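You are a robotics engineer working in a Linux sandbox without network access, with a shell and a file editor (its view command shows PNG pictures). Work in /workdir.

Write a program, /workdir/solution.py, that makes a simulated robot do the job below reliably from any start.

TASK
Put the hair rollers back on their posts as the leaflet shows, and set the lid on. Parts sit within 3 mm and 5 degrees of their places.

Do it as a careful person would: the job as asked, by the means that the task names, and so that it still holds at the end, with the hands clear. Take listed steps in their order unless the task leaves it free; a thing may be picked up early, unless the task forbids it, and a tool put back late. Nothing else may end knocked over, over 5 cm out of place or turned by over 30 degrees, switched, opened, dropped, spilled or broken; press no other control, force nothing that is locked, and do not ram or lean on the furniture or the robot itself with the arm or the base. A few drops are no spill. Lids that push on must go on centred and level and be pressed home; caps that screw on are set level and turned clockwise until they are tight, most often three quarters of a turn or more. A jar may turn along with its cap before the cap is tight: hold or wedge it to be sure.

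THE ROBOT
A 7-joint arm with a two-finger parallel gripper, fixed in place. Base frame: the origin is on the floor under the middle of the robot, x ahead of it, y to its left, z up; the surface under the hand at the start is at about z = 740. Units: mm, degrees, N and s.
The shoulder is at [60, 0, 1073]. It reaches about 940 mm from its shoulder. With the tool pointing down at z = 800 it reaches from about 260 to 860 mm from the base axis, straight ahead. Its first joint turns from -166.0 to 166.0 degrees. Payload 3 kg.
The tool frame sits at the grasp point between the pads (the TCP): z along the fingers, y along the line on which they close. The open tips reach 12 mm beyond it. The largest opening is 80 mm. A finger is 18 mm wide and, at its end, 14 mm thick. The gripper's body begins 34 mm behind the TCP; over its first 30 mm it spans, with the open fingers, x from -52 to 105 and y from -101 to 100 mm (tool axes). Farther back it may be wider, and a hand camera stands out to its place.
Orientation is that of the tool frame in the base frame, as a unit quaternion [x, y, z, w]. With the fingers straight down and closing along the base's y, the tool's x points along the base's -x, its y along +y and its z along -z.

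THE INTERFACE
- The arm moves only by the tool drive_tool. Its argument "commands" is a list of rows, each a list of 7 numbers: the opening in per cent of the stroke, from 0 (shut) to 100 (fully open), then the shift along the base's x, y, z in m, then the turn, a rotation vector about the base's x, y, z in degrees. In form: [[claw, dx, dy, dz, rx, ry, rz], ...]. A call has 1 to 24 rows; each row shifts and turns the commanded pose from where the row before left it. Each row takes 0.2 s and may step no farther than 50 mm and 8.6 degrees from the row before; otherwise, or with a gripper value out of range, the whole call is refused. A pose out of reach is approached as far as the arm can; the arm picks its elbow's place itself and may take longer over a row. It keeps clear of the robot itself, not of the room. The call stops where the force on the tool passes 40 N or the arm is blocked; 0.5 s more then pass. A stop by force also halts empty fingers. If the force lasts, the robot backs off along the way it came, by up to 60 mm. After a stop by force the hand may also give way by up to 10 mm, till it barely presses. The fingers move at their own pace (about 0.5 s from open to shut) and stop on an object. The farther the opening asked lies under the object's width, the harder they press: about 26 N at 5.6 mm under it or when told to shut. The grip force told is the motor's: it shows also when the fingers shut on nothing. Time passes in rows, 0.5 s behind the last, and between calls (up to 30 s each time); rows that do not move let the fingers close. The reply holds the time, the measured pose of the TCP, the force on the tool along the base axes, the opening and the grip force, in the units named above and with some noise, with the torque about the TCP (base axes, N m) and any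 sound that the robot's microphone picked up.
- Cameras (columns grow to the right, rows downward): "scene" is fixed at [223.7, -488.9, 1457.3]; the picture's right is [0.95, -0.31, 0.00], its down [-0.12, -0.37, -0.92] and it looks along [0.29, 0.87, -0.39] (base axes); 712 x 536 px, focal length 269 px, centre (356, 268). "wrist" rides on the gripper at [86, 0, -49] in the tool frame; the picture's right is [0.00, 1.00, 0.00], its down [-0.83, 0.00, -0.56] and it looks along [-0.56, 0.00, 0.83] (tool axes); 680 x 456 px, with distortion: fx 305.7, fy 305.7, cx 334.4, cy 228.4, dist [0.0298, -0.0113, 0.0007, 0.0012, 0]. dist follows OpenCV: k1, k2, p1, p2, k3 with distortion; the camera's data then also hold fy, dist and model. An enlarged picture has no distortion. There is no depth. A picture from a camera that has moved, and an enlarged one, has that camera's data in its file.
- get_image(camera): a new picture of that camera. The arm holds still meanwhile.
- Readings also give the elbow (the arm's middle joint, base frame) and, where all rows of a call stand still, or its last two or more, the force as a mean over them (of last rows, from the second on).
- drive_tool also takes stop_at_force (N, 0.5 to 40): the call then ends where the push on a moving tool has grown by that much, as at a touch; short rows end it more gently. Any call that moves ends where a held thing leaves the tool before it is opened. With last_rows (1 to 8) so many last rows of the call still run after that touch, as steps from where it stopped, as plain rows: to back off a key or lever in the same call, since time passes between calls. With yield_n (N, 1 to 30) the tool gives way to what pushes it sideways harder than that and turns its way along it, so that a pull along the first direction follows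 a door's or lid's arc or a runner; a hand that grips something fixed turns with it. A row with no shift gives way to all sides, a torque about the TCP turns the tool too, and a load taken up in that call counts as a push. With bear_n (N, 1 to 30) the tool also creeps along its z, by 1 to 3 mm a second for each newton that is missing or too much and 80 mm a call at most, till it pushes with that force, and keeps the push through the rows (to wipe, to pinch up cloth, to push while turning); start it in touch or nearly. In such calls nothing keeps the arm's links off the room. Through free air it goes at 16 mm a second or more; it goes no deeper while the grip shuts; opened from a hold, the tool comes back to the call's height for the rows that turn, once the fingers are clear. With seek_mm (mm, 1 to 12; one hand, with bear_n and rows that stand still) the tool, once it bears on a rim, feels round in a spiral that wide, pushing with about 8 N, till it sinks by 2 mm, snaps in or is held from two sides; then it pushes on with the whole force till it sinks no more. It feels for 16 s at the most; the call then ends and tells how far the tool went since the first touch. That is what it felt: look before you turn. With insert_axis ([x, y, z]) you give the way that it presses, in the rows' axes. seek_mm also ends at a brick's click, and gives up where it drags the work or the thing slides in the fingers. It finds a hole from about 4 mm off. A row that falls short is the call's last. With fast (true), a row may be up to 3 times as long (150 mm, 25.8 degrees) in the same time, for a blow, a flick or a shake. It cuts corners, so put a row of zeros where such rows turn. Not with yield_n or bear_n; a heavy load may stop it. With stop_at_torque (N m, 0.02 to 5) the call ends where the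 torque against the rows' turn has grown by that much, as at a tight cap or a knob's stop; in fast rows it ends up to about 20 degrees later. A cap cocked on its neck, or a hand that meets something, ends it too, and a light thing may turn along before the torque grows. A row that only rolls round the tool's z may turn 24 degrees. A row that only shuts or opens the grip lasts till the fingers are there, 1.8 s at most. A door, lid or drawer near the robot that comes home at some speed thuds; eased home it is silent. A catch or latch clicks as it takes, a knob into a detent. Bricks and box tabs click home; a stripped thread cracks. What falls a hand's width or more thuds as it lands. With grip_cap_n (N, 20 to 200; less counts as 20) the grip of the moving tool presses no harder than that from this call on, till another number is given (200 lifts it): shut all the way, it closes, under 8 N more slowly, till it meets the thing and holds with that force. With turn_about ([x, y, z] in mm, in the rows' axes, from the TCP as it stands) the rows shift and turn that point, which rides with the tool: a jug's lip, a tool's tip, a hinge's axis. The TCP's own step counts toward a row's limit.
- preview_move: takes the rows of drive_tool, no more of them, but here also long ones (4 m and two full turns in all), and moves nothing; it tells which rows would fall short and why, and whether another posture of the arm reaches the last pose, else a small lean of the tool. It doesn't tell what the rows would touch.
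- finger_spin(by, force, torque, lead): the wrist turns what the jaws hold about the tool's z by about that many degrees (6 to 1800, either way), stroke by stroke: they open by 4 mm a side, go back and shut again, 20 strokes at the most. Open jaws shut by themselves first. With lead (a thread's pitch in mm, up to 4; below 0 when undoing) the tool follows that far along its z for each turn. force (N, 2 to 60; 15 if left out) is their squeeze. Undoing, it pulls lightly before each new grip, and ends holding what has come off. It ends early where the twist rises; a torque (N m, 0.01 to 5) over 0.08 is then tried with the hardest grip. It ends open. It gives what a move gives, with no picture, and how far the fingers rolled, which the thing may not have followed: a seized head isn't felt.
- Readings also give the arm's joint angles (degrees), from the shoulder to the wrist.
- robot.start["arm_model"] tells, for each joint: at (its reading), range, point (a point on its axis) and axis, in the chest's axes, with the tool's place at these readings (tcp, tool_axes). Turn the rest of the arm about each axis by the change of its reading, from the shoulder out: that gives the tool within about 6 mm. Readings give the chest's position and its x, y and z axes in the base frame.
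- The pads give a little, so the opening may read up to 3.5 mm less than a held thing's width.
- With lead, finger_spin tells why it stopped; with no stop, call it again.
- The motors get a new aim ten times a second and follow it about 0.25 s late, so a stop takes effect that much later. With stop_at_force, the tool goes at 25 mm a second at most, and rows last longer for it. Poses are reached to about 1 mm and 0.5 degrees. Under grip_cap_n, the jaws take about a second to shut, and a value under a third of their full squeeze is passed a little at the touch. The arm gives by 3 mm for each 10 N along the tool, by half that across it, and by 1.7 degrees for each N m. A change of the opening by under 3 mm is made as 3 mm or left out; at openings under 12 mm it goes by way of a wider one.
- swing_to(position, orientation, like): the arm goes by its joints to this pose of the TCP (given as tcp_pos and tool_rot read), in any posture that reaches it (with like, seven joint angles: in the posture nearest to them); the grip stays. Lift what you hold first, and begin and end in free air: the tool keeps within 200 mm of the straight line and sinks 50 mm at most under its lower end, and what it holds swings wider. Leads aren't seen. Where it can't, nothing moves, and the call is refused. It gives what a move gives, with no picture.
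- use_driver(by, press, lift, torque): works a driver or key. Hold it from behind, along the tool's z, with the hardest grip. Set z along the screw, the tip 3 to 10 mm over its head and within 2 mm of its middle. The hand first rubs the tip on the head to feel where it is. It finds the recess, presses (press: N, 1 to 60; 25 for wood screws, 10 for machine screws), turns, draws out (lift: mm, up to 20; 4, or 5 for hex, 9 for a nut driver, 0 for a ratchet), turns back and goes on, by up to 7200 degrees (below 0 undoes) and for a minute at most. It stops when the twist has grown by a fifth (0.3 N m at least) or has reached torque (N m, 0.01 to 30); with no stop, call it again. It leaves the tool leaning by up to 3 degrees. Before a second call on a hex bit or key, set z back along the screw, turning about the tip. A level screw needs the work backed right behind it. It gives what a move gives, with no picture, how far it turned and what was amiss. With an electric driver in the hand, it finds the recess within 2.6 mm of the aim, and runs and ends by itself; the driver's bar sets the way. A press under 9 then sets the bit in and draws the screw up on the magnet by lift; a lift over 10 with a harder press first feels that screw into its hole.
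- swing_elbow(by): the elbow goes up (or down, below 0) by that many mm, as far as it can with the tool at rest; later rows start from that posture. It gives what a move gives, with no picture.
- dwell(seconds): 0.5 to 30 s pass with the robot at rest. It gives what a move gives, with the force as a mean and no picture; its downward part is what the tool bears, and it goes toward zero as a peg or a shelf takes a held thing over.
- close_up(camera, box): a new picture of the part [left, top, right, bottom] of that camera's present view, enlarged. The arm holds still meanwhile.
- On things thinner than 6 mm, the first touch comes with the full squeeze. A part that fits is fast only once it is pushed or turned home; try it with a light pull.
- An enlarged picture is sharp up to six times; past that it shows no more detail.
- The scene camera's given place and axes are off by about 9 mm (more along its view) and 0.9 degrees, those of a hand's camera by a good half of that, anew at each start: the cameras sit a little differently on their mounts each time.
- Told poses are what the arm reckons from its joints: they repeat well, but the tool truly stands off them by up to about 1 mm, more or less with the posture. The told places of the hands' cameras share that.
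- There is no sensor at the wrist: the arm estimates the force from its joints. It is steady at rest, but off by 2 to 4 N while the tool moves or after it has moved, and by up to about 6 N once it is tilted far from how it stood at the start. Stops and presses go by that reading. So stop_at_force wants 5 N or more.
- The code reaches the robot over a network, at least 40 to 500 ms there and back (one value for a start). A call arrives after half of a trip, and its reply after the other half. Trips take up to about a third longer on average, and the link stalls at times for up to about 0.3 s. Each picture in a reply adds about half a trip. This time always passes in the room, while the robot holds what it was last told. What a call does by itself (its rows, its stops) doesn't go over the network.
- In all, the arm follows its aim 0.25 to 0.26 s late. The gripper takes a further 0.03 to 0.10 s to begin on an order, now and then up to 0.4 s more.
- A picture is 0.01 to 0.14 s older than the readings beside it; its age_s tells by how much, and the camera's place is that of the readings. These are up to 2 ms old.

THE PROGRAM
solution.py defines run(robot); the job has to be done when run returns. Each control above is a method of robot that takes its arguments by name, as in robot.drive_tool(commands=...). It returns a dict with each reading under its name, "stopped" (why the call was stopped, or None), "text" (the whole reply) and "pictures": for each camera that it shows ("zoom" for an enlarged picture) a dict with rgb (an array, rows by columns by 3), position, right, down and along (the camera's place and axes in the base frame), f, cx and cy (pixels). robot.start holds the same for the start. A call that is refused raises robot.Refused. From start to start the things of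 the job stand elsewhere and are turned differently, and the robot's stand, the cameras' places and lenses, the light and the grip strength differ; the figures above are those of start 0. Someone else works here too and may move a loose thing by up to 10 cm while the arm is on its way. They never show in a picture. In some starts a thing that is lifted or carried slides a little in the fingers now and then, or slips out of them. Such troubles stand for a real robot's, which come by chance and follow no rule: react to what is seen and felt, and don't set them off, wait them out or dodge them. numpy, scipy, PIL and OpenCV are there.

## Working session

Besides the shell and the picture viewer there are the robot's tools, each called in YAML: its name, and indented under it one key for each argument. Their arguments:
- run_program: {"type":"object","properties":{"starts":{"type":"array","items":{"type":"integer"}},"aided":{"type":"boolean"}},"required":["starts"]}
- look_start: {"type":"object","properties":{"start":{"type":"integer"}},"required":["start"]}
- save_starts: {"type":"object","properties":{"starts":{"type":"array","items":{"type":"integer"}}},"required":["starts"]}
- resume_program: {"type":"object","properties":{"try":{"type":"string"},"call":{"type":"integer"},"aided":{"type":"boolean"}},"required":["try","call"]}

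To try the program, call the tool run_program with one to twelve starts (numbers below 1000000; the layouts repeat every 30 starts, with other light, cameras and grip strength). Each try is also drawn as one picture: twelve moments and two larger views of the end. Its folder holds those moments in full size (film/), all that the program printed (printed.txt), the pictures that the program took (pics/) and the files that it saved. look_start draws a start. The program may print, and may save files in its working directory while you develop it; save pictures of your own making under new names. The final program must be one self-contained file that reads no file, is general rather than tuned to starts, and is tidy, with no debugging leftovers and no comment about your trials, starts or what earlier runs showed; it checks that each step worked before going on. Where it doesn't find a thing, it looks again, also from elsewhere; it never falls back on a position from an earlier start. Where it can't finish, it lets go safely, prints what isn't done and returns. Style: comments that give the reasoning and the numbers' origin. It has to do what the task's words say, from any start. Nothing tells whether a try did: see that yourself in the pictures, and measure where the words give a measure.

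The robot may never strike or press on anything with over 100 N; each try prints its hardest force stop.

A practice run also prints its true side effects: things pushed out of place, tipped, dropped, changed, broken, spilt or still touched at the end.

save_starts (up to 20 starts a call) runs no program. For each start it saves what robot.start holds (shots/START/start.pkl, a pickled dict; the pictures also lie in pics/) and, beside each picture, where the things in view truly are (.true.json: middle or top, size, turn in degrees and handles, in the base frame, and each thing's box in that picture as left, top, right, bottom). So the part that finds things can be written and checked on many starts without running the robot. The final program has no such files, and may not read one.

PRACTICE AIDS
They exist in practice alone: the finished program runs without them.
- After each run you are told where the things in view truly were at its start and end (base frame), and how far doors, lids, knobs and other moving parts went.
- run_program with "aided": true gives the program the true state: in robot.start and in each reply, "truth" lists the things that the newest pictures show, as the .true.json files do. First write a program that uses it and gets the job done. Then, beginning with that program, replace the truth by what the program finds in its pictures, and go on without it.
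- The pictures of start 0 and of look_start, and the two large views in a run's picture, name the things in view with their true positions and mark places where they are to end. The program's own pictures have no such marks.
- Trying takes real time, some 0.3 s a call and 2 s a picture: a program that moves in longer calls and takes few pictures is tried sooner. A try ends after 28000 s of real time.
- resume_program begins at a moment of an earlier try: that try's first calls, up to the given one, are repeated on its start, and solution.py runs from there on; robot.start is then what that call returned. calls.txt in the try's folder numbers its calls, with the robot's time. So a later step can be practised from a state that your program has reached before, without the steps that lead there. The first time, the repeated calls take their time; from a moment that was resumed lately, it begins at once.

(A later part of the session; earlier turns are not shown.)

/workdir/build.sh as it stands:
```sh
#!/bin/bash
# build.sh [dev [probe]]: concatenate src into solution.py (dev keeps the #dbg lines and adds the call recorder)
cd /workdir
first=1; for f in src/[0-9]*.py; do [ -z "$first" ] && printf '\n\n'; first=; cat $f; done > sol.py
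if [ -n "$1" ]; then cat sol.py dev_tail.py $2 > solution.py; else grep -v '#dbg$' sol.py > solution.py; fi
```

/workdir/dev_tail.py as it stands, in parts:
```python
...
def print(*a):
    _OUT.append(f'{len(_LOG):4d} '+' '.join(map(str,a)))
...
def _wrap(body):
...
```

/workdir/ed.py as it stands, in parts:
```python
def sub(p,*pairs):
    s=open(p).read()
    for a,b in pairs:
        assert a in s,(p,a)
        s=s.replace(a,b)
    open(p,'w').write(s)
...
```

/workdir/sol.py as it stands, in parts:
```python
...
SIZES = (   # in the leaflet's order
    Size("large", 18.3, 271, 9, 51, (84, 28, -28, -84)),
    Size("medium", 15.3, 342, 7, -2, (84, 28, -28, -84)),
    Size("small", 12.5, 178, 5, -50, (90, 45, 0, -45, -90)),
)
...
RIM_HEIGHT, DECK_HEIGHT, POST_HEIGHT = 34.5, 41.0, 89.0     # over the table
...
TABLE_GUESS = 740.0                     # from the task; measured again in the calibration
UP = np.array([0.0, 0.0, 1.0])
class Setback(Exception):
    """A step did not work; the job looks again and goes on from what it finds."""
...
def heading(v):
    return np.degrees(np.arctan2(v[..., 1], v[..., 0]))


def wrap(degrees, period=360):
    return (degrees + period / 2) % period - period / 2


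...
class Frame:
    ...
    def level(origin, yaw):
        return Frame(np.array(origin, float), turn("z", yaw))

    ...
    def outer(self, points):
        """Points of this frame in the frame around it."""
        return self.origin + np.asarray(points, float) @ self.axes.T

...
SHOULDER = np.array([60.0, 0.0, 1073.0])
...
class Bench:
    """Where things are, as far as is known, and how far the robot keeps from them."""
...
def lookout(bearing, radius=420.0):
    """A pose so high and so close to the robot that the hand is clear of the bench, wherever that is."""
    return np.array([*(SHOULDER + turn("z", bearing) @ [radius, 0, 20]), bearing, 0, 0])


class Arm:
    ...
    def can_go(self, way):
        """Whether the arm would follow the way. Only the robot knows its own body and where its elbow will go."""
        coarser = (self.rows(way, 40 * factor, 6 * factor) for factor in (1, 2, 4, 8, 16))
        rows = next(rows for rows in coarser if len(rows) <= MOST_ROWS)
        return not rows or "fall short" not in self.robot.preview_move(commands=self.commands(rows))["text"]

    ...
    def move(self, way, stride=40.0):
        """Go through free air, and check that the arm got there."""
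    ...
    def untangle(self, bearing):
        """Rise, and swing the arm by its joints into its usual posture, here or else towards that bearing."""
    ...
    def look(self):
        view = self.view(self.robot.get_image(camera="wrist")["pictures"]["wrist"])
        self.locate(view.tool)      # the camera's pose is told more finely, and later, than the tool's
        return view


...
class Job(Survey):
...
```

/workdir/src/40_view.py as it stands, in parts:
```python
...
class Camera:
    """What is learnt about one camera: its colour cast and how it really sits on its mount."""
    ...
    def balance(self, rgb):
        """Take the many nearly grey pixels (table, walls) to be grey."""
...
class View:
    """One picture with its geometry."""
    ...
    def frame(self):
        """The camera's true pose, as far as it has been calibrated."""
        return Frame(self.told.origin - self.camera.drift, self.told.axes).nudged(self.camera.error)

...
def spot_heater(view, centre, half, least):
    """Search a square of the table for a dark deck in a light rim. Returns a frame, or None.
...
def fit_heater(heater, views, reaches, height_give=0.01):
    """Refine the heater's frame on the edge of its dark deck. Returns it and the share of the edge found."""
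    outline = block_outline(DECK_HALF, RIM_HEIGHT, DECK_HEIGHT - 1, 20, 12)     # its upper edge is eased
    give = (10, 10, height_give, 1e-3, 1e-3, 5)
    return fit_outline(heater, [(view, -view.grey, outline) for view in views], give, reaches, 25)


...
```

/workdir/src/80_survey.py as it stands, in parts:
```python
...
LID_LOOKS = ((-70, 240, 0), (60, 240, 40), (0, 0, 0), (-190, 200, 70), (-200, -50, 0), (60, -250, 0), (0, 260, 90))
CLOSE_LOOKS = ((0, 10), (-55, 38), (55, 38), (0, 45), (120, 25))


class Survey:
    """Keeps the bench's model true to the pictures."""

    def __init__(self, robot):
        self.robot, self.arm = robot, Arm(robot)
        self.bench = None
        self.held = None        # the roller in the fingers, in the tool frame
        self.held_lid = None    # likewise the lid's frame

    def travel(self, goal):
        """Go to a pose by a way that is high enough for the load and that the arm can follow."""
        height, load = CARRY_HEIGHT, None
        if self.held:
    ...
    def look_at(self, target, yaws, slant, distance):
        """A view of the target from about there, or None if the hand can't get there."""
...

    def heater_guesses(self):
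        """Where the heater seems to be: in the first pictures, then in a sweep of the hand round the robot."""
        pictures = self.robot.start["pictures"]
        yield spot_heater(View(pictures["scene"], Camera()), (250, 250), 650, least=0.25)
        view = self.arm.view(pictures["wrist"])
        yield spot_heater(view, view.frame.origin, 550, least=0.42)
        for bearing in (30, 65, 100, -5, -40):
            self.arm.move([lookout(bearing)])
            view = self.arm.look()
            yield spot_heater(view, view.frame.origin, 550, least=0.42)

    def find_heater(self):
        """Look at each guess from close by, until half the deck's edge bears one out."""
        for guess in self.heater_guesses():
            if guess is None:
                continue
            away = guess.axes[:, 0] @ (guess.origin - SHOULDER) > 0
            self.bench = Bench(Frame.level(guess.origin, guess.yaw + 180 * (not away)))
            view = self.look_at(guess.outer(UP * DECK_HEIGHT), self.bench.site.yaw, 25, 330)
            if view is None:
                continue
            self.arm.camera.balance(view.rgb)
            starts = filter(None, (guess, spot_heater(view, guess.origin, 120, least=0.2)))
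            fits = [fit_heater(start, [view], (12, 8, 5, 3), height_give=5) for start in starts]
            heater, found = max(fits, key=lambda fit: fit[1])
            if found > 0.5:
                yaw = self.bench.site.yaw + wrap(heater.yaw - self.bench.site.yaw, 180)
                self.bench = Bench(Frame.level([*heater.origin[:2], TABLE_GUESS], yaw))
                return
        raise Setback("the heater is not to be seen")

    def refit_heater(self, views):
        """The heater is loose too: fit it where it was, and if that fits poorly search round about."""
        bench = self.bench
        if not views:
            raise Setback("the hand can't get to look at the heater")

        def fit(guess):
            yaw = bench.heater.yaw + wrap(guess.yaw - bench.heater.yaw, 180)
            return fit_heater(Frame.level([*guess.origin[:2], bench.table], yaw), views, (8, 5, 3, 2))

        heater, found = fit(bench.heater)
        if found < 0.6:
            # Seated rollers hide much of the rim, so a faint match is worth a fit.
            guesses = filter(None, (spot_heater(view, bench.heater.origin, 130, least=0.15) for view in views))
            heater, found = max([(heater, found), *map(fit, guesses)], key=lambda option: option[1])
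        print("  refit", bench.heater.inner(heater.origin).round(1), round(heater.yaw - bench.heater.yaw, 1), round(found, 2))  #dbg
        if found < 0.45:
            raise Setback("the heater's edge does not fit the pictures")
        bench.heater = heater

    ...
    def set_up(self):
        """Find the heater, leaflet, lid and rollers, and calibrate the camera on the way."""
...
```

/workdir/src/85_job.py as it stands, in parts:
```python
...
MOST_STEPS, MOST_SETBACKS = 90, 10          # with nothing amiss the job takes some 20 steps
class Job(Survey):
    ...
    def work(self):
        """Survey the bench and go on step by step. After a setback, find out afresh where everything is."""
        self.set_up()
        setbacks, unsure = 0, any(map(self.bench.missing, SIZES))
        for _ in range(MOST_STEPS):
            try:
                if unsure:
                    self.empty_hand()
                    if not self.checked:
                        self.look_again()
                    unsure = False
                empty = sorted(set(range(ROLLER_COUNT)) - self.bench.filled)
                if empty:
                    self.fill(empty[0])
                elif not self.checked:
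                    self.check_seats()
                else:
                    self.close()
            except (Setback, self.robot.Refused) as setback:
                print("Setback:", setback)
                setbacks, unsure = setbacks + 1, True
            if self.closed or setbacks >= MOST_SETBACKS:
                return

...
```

```bash
cd /workdir && cp -r src src_050 && cat > /tmp/e.py <<'E'
from ed import sub
import re
p='src/80_survey.py'
s=open(p).read()
a=s.index('    def heater_guesses(self):'); b=s.index('    def refit_heater(self, views):')
new='''    def heater_guesses(self):
        """Where the heater seems to be: in the scene camera's picture, and in a sweep of the hand round the robot."""
        scene = View(self.robot.start["pictures"]["scene"], Camera())
        # Other dark things match the deck on three sides at best, so a fainter match than that comes last.
        yield spot_heater(scene, (250, 250), 650, least=0.5)
        for bearing in LOOKOUT_BEARINGS:
            if not self.arm.can_go([lookout(bearing)]):
                self.arm.untangle(bearing)
            self.arm.move([lookout(bearing)])
            view = self.arm.look()
            guess = spot_heater(view, view.frame.origin, 550, least=0.3)
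            if guess and fit_from_afar(guess, view)[1] > MOST_OF_DECK:
                yield guess
        yield spot_heater(scene, (250, 250), 650, least=0.25)

    def find_heater(self):
        """Look at each guess from close by, until the deck's edge bears one out."""
        for guess in filter(None, self.heater_guesses()):
            self.bench = Bench(facing_away(guess))
            view = self.look_at(guess.outer(UP * DECK_HEIGHT), self.bench.site.yaw, 25, 330)
            self.bench = None
            if view is None:
                continue
            self.arm.camera.balance(view.rgb)
            starts = filter(None, (guess, spot_heater(view, guess.origin, 120, least=0.2)))
            heater, found = max((fit_from_afar(start, view) for start in starts), key=lambda fit: fit[1])
            print("  heater guess", guess.origin.round(), heater.origin.round(), round(found, 2))  #dbg
            if found > MOST_OF_DECK:
                self.bench = Bench(facing_away(heater))
                return
        raise Setback("the heater is not to be seen")

'''
s=s[:a]+new+s[b:]
s=s.replace('''CLOSE_LOOKS = ((0, 10), (-55, 38), (55, 38), (0, 45), (120, 25))
''','''CLOSE_LOOKS = ((0, 10), (-55, 38), (55, 38), (0, 45), (120, 25))
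LOOKOUT_BEARINGS = (35, 65, 95, 5, -25)     # a lookout shows the deck whole for some 25 degrees each way
MOST_OF_DECK = 0.72     # of its edge; the rim of a tray of about that size gives two thirds at most


def facing_away(heater):
    """The heater's frame on the table, with x pointing away from the robot, where the leaflet stands."""
    bearing = heading(heater.origin - SHOULDER)
    return Frame.level([*heater.origin[:2], TABLE_GUESS], bearing + wrap(heater.yaw - bearing, 180))


def fit_from_afar(guess, view):
    """The heater's fit to one view while neither the camera nor the table's height is measured yet."""
    return fit_heater(guess, [view], (12, 8, 5, 3), height_give=5)
''')
open(p,'w').write(s)
sub('src/85_job.py',
('''        self.set_up()
        setbacks, unsure = 0, any(map(self.bench.missing, SIZES))
        for _ in range(MOST_STEPS):
            try:
                if unsure:
''','''        setbacks, surveyed, unsure = 0, False, False
        for _ in range(MOST_STEPS):
            try:
                if not surveyed:
                    self.set_up()
                    surveyed, unsure = True, any(map(self.bench.missing, SIZES))
                if unsure:
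'''))
E
PYTHONPATH=. python3 /tmp/e.py && grep -n "def balance" -A14 src/40_view.py && grep -n "class Camera" -A14 src/40_view.py && grep -n "def calibrate" -A55 src/40_view.py; grep -n "def wrap" -A5 src/*.py; grep -n "def yaw" -A5 src/*.py; cat dev_tail.py
```

```text
14:    def balance(self, rgb):
15-        """Take the many nearly grey pixels (table, walls) to be grey."""
16-        pixels = rgb.reshape(-1, 3).astype(np.float32)
17-        high, low = pixels.max(1), pixels.min(1)
18-        grey = pixels[(high - low < 0.25 * high) & (high > np.median(high)) & (high < 245)]
19-        if len(grey):
20-            self.gains = 1 / np.median(grey / grey.mean(1, keepdims=True), axis=0)
21-
22-
23-def told_frame(picture):
24-    axes = np.column_stack([picture["right"], picture["down"], picture["along"]])
25-    return Frame(np.array(picture["position"], float), Rotation.from_matrix(axes).as_matrix())
26-
27-
28-class View:
6:class Camera:
7-    """What is learnt about one camera: its colour cast and how it really sits on its mount."""
8-
9-    def __init__(self):
10-        self.drift = np.zeros(3)    # the part of the told place's error that stays put in the base frame
11-        self.error = np.zeros(6)    # the part that turns with the camera, as a nudge of the told pose
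12-        self.gains = np.ones(3, np.float32)
13-
14-    def balance(self, rgb):
15-        """Take the many nearly grey pixels (table, walls) to be grey."""
16-        pixels = rgb.reshape(-1, 3).astype(np.float32)
17-        high, low = pixels.max(1), pixels.min(1)
18-        grey = pixels[(high - low < 0.25 * high) & (high > np.median(high)) & (high < 245)]
19-        if len(grey):
20-            self.gains = 1 / np.median(grey / grey.mean(1, keepdims=True), axis=0)
516:def calibrate(camera, views, bench):
517-    """Find how the hand camera really sits from the same dots in several views.
518-
519-    Returns the dots' positions and the median miss in mm.
520-    """
521-    dots, sightings = [], []
522-    for view in views:
523-        for roller in upright_rollers(view, bench, 0) + upright_rollers(view, bench, DECK_HEIGHT):
524-            if bench.over_heater(roller.top) != (roller.top[2] > bench.table + ROLLER_LENGTH + 10):
525-                continue
526-            # Before calibration a dot is up to 12 mm off; like rollers stand farther apart than 30.
527-            same = [n for n, dot in enumerate(dots) if np.linalg.norm(dot - roller.top) < 18]
528-            if not same:
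529-                dots.append(roller.top)
530-            sightings.append((view, same[0] if same else len(dots) - 1, view.project(roller.top)))
531-    often = [n for n in range(len(dots)) if sum(number == n for _, number, _ in sightings) >= 3]
532-    if len(often) < 4:      # fewer would not pin down the mount's six unknowns
533-        return [], np.inf
534-    groups = [(view, [often.index(n) for v, n, _ in sightings if v is view and n in often],
535-               np.array([pixel for v, n, pixel in sightings if v is view and n in often])) for view in views]
536-
537-    def misses(values):
538-        camera.error, places = values[:6], values[6:].reshape(-1, 3)
539-        across = [np.cross(places[numbers] - view.frame.origin, view.rays(pixels))
540-                  for view, numbers, pixels in groups if numbers]
541-        # Views from above tell the height poorly. The task's figures for it and for the mount count as weak measures.
542-        heights, mount = (places - guesses)[:, 2], values[:6] / np.repeat([5, 0.5], 3)
543-        return np.r_[np.vstack(across).ravel(), 0.25 * heights, 0.1 * mount]
544-
545-    guesses = np.array([dots[n] for n in often])
546-    fit = least_squares(misses, np.r_[camera.error, guesses.ravel()], loss="cauchy", f_scale=0.5)
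547-    camera.error = fit.x[:6]
548-    return fit.x[6:].reshape(-1, 3), np.median(np.linalg.norm(fit.fun[:-6 - len(often)].reshape(-1, 3), axis=1))
549-
550-
551-def end_mark(view, roller):
552-    """+1 if the picture shows that the dot is at the roller's supposed top, -1 if at its foot, else 0."""
553-    frame = roller.frame()
554-    eye = frame.inner(view.frame.origin)
555-    end = np.sign(eye[2])
556-    face = UP * end * ROLLER_LENGTH / 2
557-    middle = frame.outer(face + np.vstack([ring(0.7, 6), ring(1.5, 8)]))
558-    brim = frame.outer(face + ring(roller.size.radius - 3))
559-    if end * unit(eye - face)[2] < 0.45 or not view.sees(brim).all():   # at a flatter angle the dot is a mere streak
560-        return 0
561-    if view.sample(view.coloured(roller.size), brim).mean() < 0.7:      # something else is in front of it
562-        return 0
563-    inner, outer = (np.array([np.median(view.sample(view.rgb[..., k], points)) for k in range(3)])
564-                    for points in (middle, brim))
565-    # The dot is as red as any roller or redder, with little blue; the hole is a darker shade of the roller.
566-    if inner[0] > 0.72 * outer[0] and inner[0] > 1.9 * inner[2]:
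567-        return int(end)
568-    return -int(end) if inner.sum() < 0.72 * outer.sum() and inner[0] < 0.72 * outer[0] else 0
569-
570-
571-# ---------------------------------------------------------------------------------
src/10_parts.py:88:def wrap(degrees, period=360):
src/10_parts.py-89-    return (degrees + period / 2) % period - period / 2
src/10_parts.py-90-
src/10_parts.py-91-
src/10_parts.py-92-def angle_between(a, b):
src/10_parts.py-93-    return np.degrees(np.arccos(np.clip(np.sum(a * b, -1), -1, 1)))
src/10_parts.py:121:    def yaw(self):
src/10_parts.py-122-        return heading(self.axes[:, 0])
src/10_parts.py-123-
src/10_parts.py-124-    def outer(self, points):
src/10_parts.py-125-        """Points of this frame in the frame around it."""
src/10_parts.py-126-        return self.origin + np.asarray(points, float) @ self.axes.T


# ---- dev recorder
import pickle as _pk, traceback as _tb, builtins as _bi, time as _tm
_LOG=[]; _OUT=[]
def print(*a):
    _OUT.append(f'{len(_LOG):4d} '+' '.join(map(str,a)))
class _Rec:
    def __init__(s, robot):
        s.r=robot; s.start=robot.start; s.Refused=robot.Refused; s.log=_LOG
    def __getattr__(s, name):
        f=getattr(s.r,name)
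        def call(**kw):
            if len(_LOG)>_MAX_CALLS: raise RuntimeError('dev call limit')
            out=f(**kw); o=dict(out); o['pictures']={c:{k:v for k,v in p.items() if k!='rgb'} for c,p in out.get('pictures',{}).items()}
            s.log.append((name,kw,o))
            if out.get('stopped') and 'as much as was asked' not in out['stopped']: print(f'   [stopped: {out["stopped"][:90]}]')
            if 'sound' in out['text']: print('   [',[l for l in out['text'].split('\n') if 'sound' in l],']')
            return out
        return call
_MAX_CALLS=1500
def _wrap(body):
    def run(robot):
        rec=_Rec(robot); t=_tm.time()
        try: body(rec)
        except Exception: _OUT.append(_tb.format_exc()); _bi.print(_tb.format_exc()[-300:])
        finally:
            st=dict(robot.start); st['pictures']={c:{k:v for k,v in p.items() if k!='rgb'} for c,p in st.get('pictures',{}).items()}
            _pk.dump((st,rec.log),open('log.pkl','wb')); open('out.txt','w').write('\n'.join(_OUT)+'\n')
            _bi.print(round(_tm.time()-t),'s;',' | '.join(l[:70] for l in _OUT if 'Setback' in l or l[5:6].isupper()))
    return run
if 'run' in globals(): run=_wrap(run)
```

```bash
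cd /workdir && cat > dev_setup.py <<'E'
def _probe(robot):
    job=Job(robot)
    g=job.heater_guesses
    job.heater_guesses=lambda: islice(g(),1,None)
    job.set_up()
    print('Found',job.bench.heater.origin.round(),round(job.bench.heater.yaw),len(job.bench.loose))
run=_wrap(_probe)
E
./build.sh dev dev_setup.py; python3 -c "import solution"
```

```text
(no output)
```

run_program:
  starts: [431,233,317,315,321,217]

```text
start 431: the program ran to its end; ended at 52 s after 31 calls; force stops 0; side effects: none; picture: runs/051_start431/film.png
truly, at the start (base frame, mm): large hair roller middle [549.0, 199.0, 771.0], turned 103.0 degrees; large hair roller middle [518.0, 73.0, 771.0], turned 59.0 degrees; large hair roller middle [769.0, 296.0, 771.0], turned 92.0 degrees; large hair roller middle [871.0, 172.0, 771.0], turned 69.0 degrees; medium hair roller middle [661.0, 207.0, 771.0], turned 73.0 degrees; medium hair roller middle [801.0, 122.0, 771.0], turned 93.0 degrees; medium hair roller middle [787.0, 189.0, 771.0], turned 61.0 degrees; medium hair roller middle [706.0, 38.0, 755.0], turned 94.0 degrees; small hair roller middle [428.0, 238.0, 771.0], turned 80.0 degrees; small hair roller middle [608.0, 195.0, 771.0], turned 85.0 degrees; small hair roller middle [582.0, 79.0, 771.0], turned 62.0 degrees; small hair roller middle [693.0, 96.0, 771.0], turned 88.0 degrees; small hair roller middle [719.0, 174.0, 752.0], turned -11.0 degrees; clear lid middle [640.0, 639.0, 789.0], turned -3.0 degrees; roller heater middle [635.0, 380.0, 784.0], turned -90.0 degrees; screw collar middle [524.0, -20.0, 748.0], turned 90.0 degrees
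truly, at the end (base frame, mm): large hair roller middle [549.0, 199.0, 771.0], turned 103.0 degrees; large hair roller middle [518.0, 73.0, 771.0], turned 59.0 degrees; large hair roller middle [769.0, 296.0, 771.0], turned 92.0 degrees; large hair roller middle [871.0, 172.0, 771.0], turned 69.0 degrees; medium hair roller middle [661.0, 207.0, 771.0], turned 73.0 degrees; medium hair roller middle [801.0, 122.0, 771.0], turned 93.0 degrees; medium hair roller middle [787.0, 189.0, 771.0], turned 61.0 degrees; small hair roller middle [428.0, 238.0, 771.0], turned 80.0 degrees; small hair roller middle [608.0, 195.0, 771.0], turned 85.0 degrees; small hair roller middle [582.0, 79.0, 771.0], turned 62.0 degrees; small hair roller middle [693.0, 96.0, 771.0], turned 88.0 degrees; small hair roller middle [719.0, 174.0, 752.0], turned -11.0 degrees; clear lid middle [640.0, 639.0, 789.0], turned -3.0 degrees; roller heater middle [635.0, 380.0, 784.0], turned -90.0 degrees
68 s;   31 Found [634. 380. 740.] 0 13

start 233: the program ran to its end; ended at 54 s after 31 calls; force stops 0; side effects: none; picture: runs/051_start233/film.png
truly, at the start (base frame, mm): large hair roller middle [272.0, 445.0, 771.0], turned 162.0 degrees; large hair roller middle [411.0, 412.0, 771.0], turned 156.0 degrees; large hair roller middle [522.0, 493.0, 771.0], turned 143.0 degrees; large hair roller middle [637.0, 541.0, 771.0], turned 153.0 degrees; medium hair roller middle [507.0, 406.0, 771.0], turned 139.0 degrees; medium hair roller middle [616.0, 435.0, 771.0], turned 97.0 degrees; medium hair roller middle [546.0, 625.0, 771.0], turned 149.0 degrees; medium hair roller middle [733.0, 558.0, 755.0], turned 127.0 degrees; small hair roller middle [313.0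, 379.0, 771.0], turned 131.0 degrees; small hair roller middle [462.0, 472.0, 771.0], turned 148.0 degrees; small hair roller middle [541.0, 319.0, 771.0], turned -42.0 degrees; small hair roller middle [551.0, 443.0, 771.0], turned 129.0 degrees; small hair roller middle [572.0, 527.0, 752.0], turned 45.0 degrees; clear lid middle [170.0, 803.0, 789.0], turned 40.0 degrees; roller heater middle [357.0, 612.0, 784.0], turned -45.0 degrees
truly, at the end (base frame, mm): large hair roller middle [272.0, 445.0, 771.0], turned 162.0 degrees; large hair roller middle [411.0, 412.0, 771.0], turned 156.0 degrees; large hair roller middle [522.0, 493.0, 771.0], turned 143.0 degrees; large hair roller middle [637.0, 541.0, 771.0], turned 153.0 degrees; medium hair roller middle [507.0, 406.0, 771.0], turned 139.0 degrees; medium hair roller middle [616.0, 435.0, 771.0], turned 97.0 degrees; medium hair roller middle [546.0, 625.0, 771.0], turned 149.0 degrees; medium hair roller middle [733.0, 558.0, 755.0], turned 127.0 degrees; small hair roller middle [313.0, 379.0, 771.0], turned 131.0 degrees; small hair roller middle [462.0, 472.0, 771.0], turned 148.0 degrees; small hair roller middle [541.0, 319.0, 771.0], turned -42.0 degrees; small hair roller middle [551.0, 443.0, 771.0], turned 129.0 degrees; small hair roller middle [572.0, 527.0, 752.0], turned 45.0 degrees; clear lid middle [170.0, 803.0, 789.0], turned 40.0 degrees; roller heater middle [357.0, 612.0, 784.0], turned -45.0 degrees
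71 s;   31 Found [357. 612. 740.] 45 13

start 317: the program ran to its end; ended at 65 s after 34 calls; force stops 0; side effects: none; picture: runs/051_start317/film.png
truly, at the start (base frame, mm): large hair roller middle [227.0, 457.0, 771.0], turned -154.0 degrees; large hair roller middle [365.0, 441.0, 771.0], turned -145.0 degrees; large hair roller middle [253.0, 666.0, 771.0], turned 168.0 degrees; large hair roller middle [323.0, 781.0, 771.0], turned -158.0 degrees; medium hair roller middle [250.0, 548.0, 771.0], turned -148.0 degrees; medium hair roller middle [427.0, 654.0, 771.0], turned -172.0 degrees; medium hair roller middle [156.0, 799.0, 771.0], turned -163.0 degrees; medium hair roller middle [403.0, 761.0, 755.0], turned -173.0 degrees; small hair roller middle [328.0, 573.0, 771.0], turned 142.0 degrees; small hair roller middle [135.0, 478.0, 771.0], turned 170.0 degrees; small hair roller middle [400.0, 502.0, 771.0], turned 168.0 degrees; small hair roller middle [317.0, 665.0, 771.0], turned -145.0 degrees; small hair roller middle [290.0, 721.0, 752.0], turned 81.0 degrees; clear lid middle [-185.0, 633.0, 789.0], turned 80.0 degrees; screw collar middle [470.0, 524.0, 748.0], turned 180.0 degrees; white pump middle [480.0, 618.0, 812.0], turned 180.0 degrees
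truly, at the end (base frame, mm): large hair roller middle [227.0, 457.0, 771.0], turned -154.0 degrees; large hair roller middle [365.0, 441.0, 771.0], turned -145.0 degrees; large hair roller middle [253.0, 666.0, 771.0], turned 168.0 degrees; large hair roller middle [323.0, 781.0, 771.0], turned -158.0 degrees; medium hair roller middle [250.0, 548.0, 771.0], turned -148.0 degrees; medium hair roller middle [427.0, 654.0, 771.0], turned -172.0 degrees; medium hair roller middle [156.0, 799.0, 771.0], turned -163.0 degrees; medium hair roller middle [403.0, 761.0, 755.0], turned -173.0 degrees; small hair roller middle [328.0, 573.0, 771.0], turned 142.0 degrees; small hair roller middle [135.0, 478.0, 771.0], turned 170.0 degrees; small hair roller middle [400.0, 502.0, 771.0], turned 168.0 degrees; small hair roller middle [317.0, 665.0, 771.0], turned -145.0 degrees; small hair roller middle [290.0, 721.0, 752.0], turned 81.0 degrees; clear lid middle [-185.0, 633.0, 789.0], turned 80.0 degrees; roller heater middle [70.0, 635.0, 784.0], turned 0.0 degrees
67 s;   34 Found [ 69. 635. 740.] 90 13

start 315: the program ran to its end; ended at 54 s after 31 calls; force stops 0; side effects: none; picture: runs/051_start315/film.png
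truly, at the start (base frame, mm): large hair roller middle [436.0, 323.0, 771.0], turned 73.0 degrees; large hair roller middle [416.0, 229.0, 771.0], turned 102.0 degrees; large hair roller middle [674.0, 292.0, 771.0], turned 88.0 degrees; large hair roller middle [783.0, 360.0, 771.0], turned 106.0 degrees; medium hair roller middle [509.0, 294.0, 771.0], turned 83.0 degrees; medium hair roller middle [587.0, 248.0, 771.0], turned 93.0 degrees; medium hair roller middle [774.0, 431.0, 771.0], turned 107.0 degrees; medium hair roller middle [751.0, 172.0, 755.0], turned 61.0 degrees; small hair roller middle [542.0, 231.0, 771.0], turned 83.0 degrees; small hair roller middle [493.0, 350.0, 771.0], turned 61.0 degrees; small hair roller middle [601.0, 199.0, 771.0], turned 68.0 degrees; small hair roller middle [782.0, 237.0, 771.0], turned 88.0 degrees; small hair roller middle [729.0, 268.0, 752.0], turned 1.0 degrees; clear lid middle [573.0, 741.0, 789.0], turned 3.0 degrees; roller heater middle [635.0, 480.0, 784.0], turned -90.0 degrees
truly, at the end (base frame, mm): large hair roller middle [436.0, 323.0, 771.0], turned 73.0 degrees; large hair roller middle [416.0, 229.0, 771.0], turned 102.0 degrees; large hair roller middle [674.0, 292.0, 771.0], turned 88.0 degrees; large hair roller middle [783.0, 360.0, 771.0], turned 106.0 degrees; medium hair roller middle [509.0, 294.0, 771.0], turned 83.0 degrees; medium hair roller middle [587.0, 248.0, 771.0], turned 93.0 degrees; medium hair roller middle [774.0, 431.0, 771.0], turned 107.0 degrees; small hair roller middle [542.0, 231.0, 771.0], turned 83.0 degrees; small hair roller middle [493.0, 350.0, 771.0], turned 61.0 degrees; small hair roller middle [601.0, 199.0, 771.0], turned 68.0 degrees; small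 hair roller middle [782.0, 237.0, 771.0], turned 88.0 degrees; small hair roller middle [729.0, 268.0, 752.0], turned 1.0 degrees; clear lid middle [573.0, 741.0, 789.0], turned 3.0 degrees; roller heater middle [635.0, 480.0, 784.0], turned -90.0 degrees
64 s;   31 Found [635. 481. 740.] 0 13

start 321: the program ran to its end; ended at 56 s after 31 calls; force stops 0; side effects: none; picture: runs/051_start321/film.png
truly, at the start (base frame, mm): large hair roller middle [462.0, 340.0, 771.0], turned 103.0 degrees; large hair roller middle [444.0, 134.0, 771.0], turned 109.0 degrees; large hair roller middle [670.0, 255.0, 771.0], turned 90.0 degrees; large hair roller middle [801.0, 170.0, 771.0], turned 66.0 degrees; medium hair roller middle [551.0, 235.0, 771.0], turned 73.0 degrees; medium hair roller middle [592.0, 168.0, 771.0], turned 82.0 degrees; medium hair roller middle [795.0, 231.0, 771.0], turned 100.0 degrees; medium hair roller middle [873.0, 151.0, 755.0], turned 93.0 degrees; small hair roller middle [481.0, 283.0, 771.0], turned 67.0 degrees; small hair roller middle [601.0, 247.0, 771.0], turned 103.0 degrees; small hair roller middle [617.0, 96.0, 771.0], turned 58.0 degrees; small hair roller middle [666.0, 155.0, 771.0], turned 80.0 degrees; small hair roller middle [744.0, 210.0, 752.0], turned -7.0 degrees; clear lid middle [644.0, 672.0, 789.0], turned -5.0 degrees
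truly, at the end (base frame, mm): large hair roller middle [462.0, 340.0, 771.0], turned 103.0 degrees; large hair roller middle [444.0, 134.0, 771.0], turned 109.0 degrees; large hair roller middle [670.0, 255.0, 771.0], turned 90.0 degrees; large hair roller middle [801.0, 170.0, 771.0], turned 66.0 degrees; medium hair roller middle [551.0, 235.0, 771.0], turned 73.0 degrees; medium hair roller middle [592.0, 168.0, 771.0], turned 82.0 degrees; medium hair roller middle [795.0, 231.0, 771.0], turned 100.0 degrees; medium hair roller middle [873.0, 151.0, 755.0], turned 93.0 degrees; small hair roller middle [481.0, 283.0, 771.0], turned 67.0 degrees; small hair roller middle [601.0, 247.0, 771.0], turned 103.0 degrees; small hair roller middle [617.0, 96.0, 771.0], turned 58.0 degrees; small hair roller middle [666.0, 155.0, 771.0], turned 80.0 degrees; small hair roller middle [744.0, 210.0, 752.0], turned -7.0 degrees; clear lid middle [644.0, 672.0, 789.0], turned -5.0 degrees; roller heater middle [635.0, 430.0, 784.0], turned -90.0 degrees
71 s;   31 Found [635. 430. 740.] 0 13

start 217: the program ran to its end; ended at 55 s after 31 calls; force stops 0; side effects: none; picture: runs/051_start217/film.png
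truly, at the start (base frame, mm): large hair roller middle [395.0, 326.0, 771.0], turned 159.0 degrees; large hair roller middle [497.0, 181.0, 771.0], turned 136.0 degrees; large hair roller middle [589.0, 438.0, 771.0], turned 128.0 degrees; large hair roller middle [717.0, 465.0, 771.0], turned 142.0 degrees; medium hair roller middle [482.0, 344.0, 771.0], turned 131.0 degrees; medium hair roller middle [591.0, 286.0, 771.0], turned 109.0 degrees; medium hair roller middle [606.0, 586.0, 771.0], turned 140.0 degrees; medium hair roller middle [702.0, 353.0, 755.0], turned 138.0 degrees; small hair roller middle [531.0, 261.0, 771.0], turned 47.0 degrees; small hair roller middle [516.0, 395.0, 771.0], turned 111.0 degrees; small hair roller middle [560.0, 357.0, 771.0], turned -95.0 degrees; small hair roller middle [652.0, 528.0, 771.0], turned 107.0 degrees; small hair roller middle [672.0, 422.0, 752.0], turned 66.0 degrees; clear lid middle [251.0, 702.0, 789.0], turned 50.0 degrees; roller heater middle [428.0, 541.0, 784.0], turned -45.0 degrees
truly, at the end (base frame, mm): large hair roller middle [395.0, 326.0, 771.0], turned 159.0 degrees; large hair roller middle [497.0, 181.0, 771.0], turned 136.0 degrees; large hair roller middle [589.0, 438.0, 771.0], turned 128.0 degrees; large hair roller middle [717.0, 465.0, 771.0], turned 142.0 degrees; medium hair roller middle [482.0, 344.0, 771.0], turned 131.0 degrees; medium hair roller middle [591.0, 286.0, 771.0], turned 109.0 degrees; medium hair roller middle [606.0, 586.0, 771.0], turned 140.0 degrees; medium hair roller middle [702.0, 353.0, 755.0], turned 138.0 degrees; small hair roller middle [531.0, 261.0, 771.0], turned 47.0 degrees; small hair roller middle [516.0, 395.0, 771.0], turned 111.0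 degrees; small hair roller middle [560.0, 357.0, 771.0], turned -95.0 degrees; small hair roller middle [652.0, 528.0, 771.0], turned 107.0 degrees; small hair roller middle [672.0, 422.0, 752.0], turned 66.0 degrees; clear lid middle [251.0, 702.0, 789.0], turned 50.0 degrees; roller heater middle [428.0, 541.0, 784.0], turned -45.0 degrees
77 s;   31 Found [427. 541. 740.] 45 13
```

```bash
cd /workdir && ./build.sh && python3 lint.py | grep -v shadows; grep -n "dbg\|print(" solution.py; cp solution.py final_052.py; md5sum solution.py
```

```text
unused top ['run']
unused methods []
unused attrs []
2382 lines; prints: ['print("Setback:", setback)', 'print(f"Not done: {ROLLER_COUNT - filled} of the r', 'print("Done: the rollers are on their posts and th', 'print("Not done: the lid is not on.")', 'print("Stopped:", trouble)']
2347:                print("Setback:", setback)
2368:            print(f"Not done: {ROLLER_COUNT - filled} of the rollers are not on their posts.")
2370:            print("Done: the rollers are on their posts and the lid is on.")
2372:            print("Not done: the lid is not on.")
2381:            print("Stopped:", trouble)
b3324ff763ab3b542a52869a08d74b55  solution.py
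```

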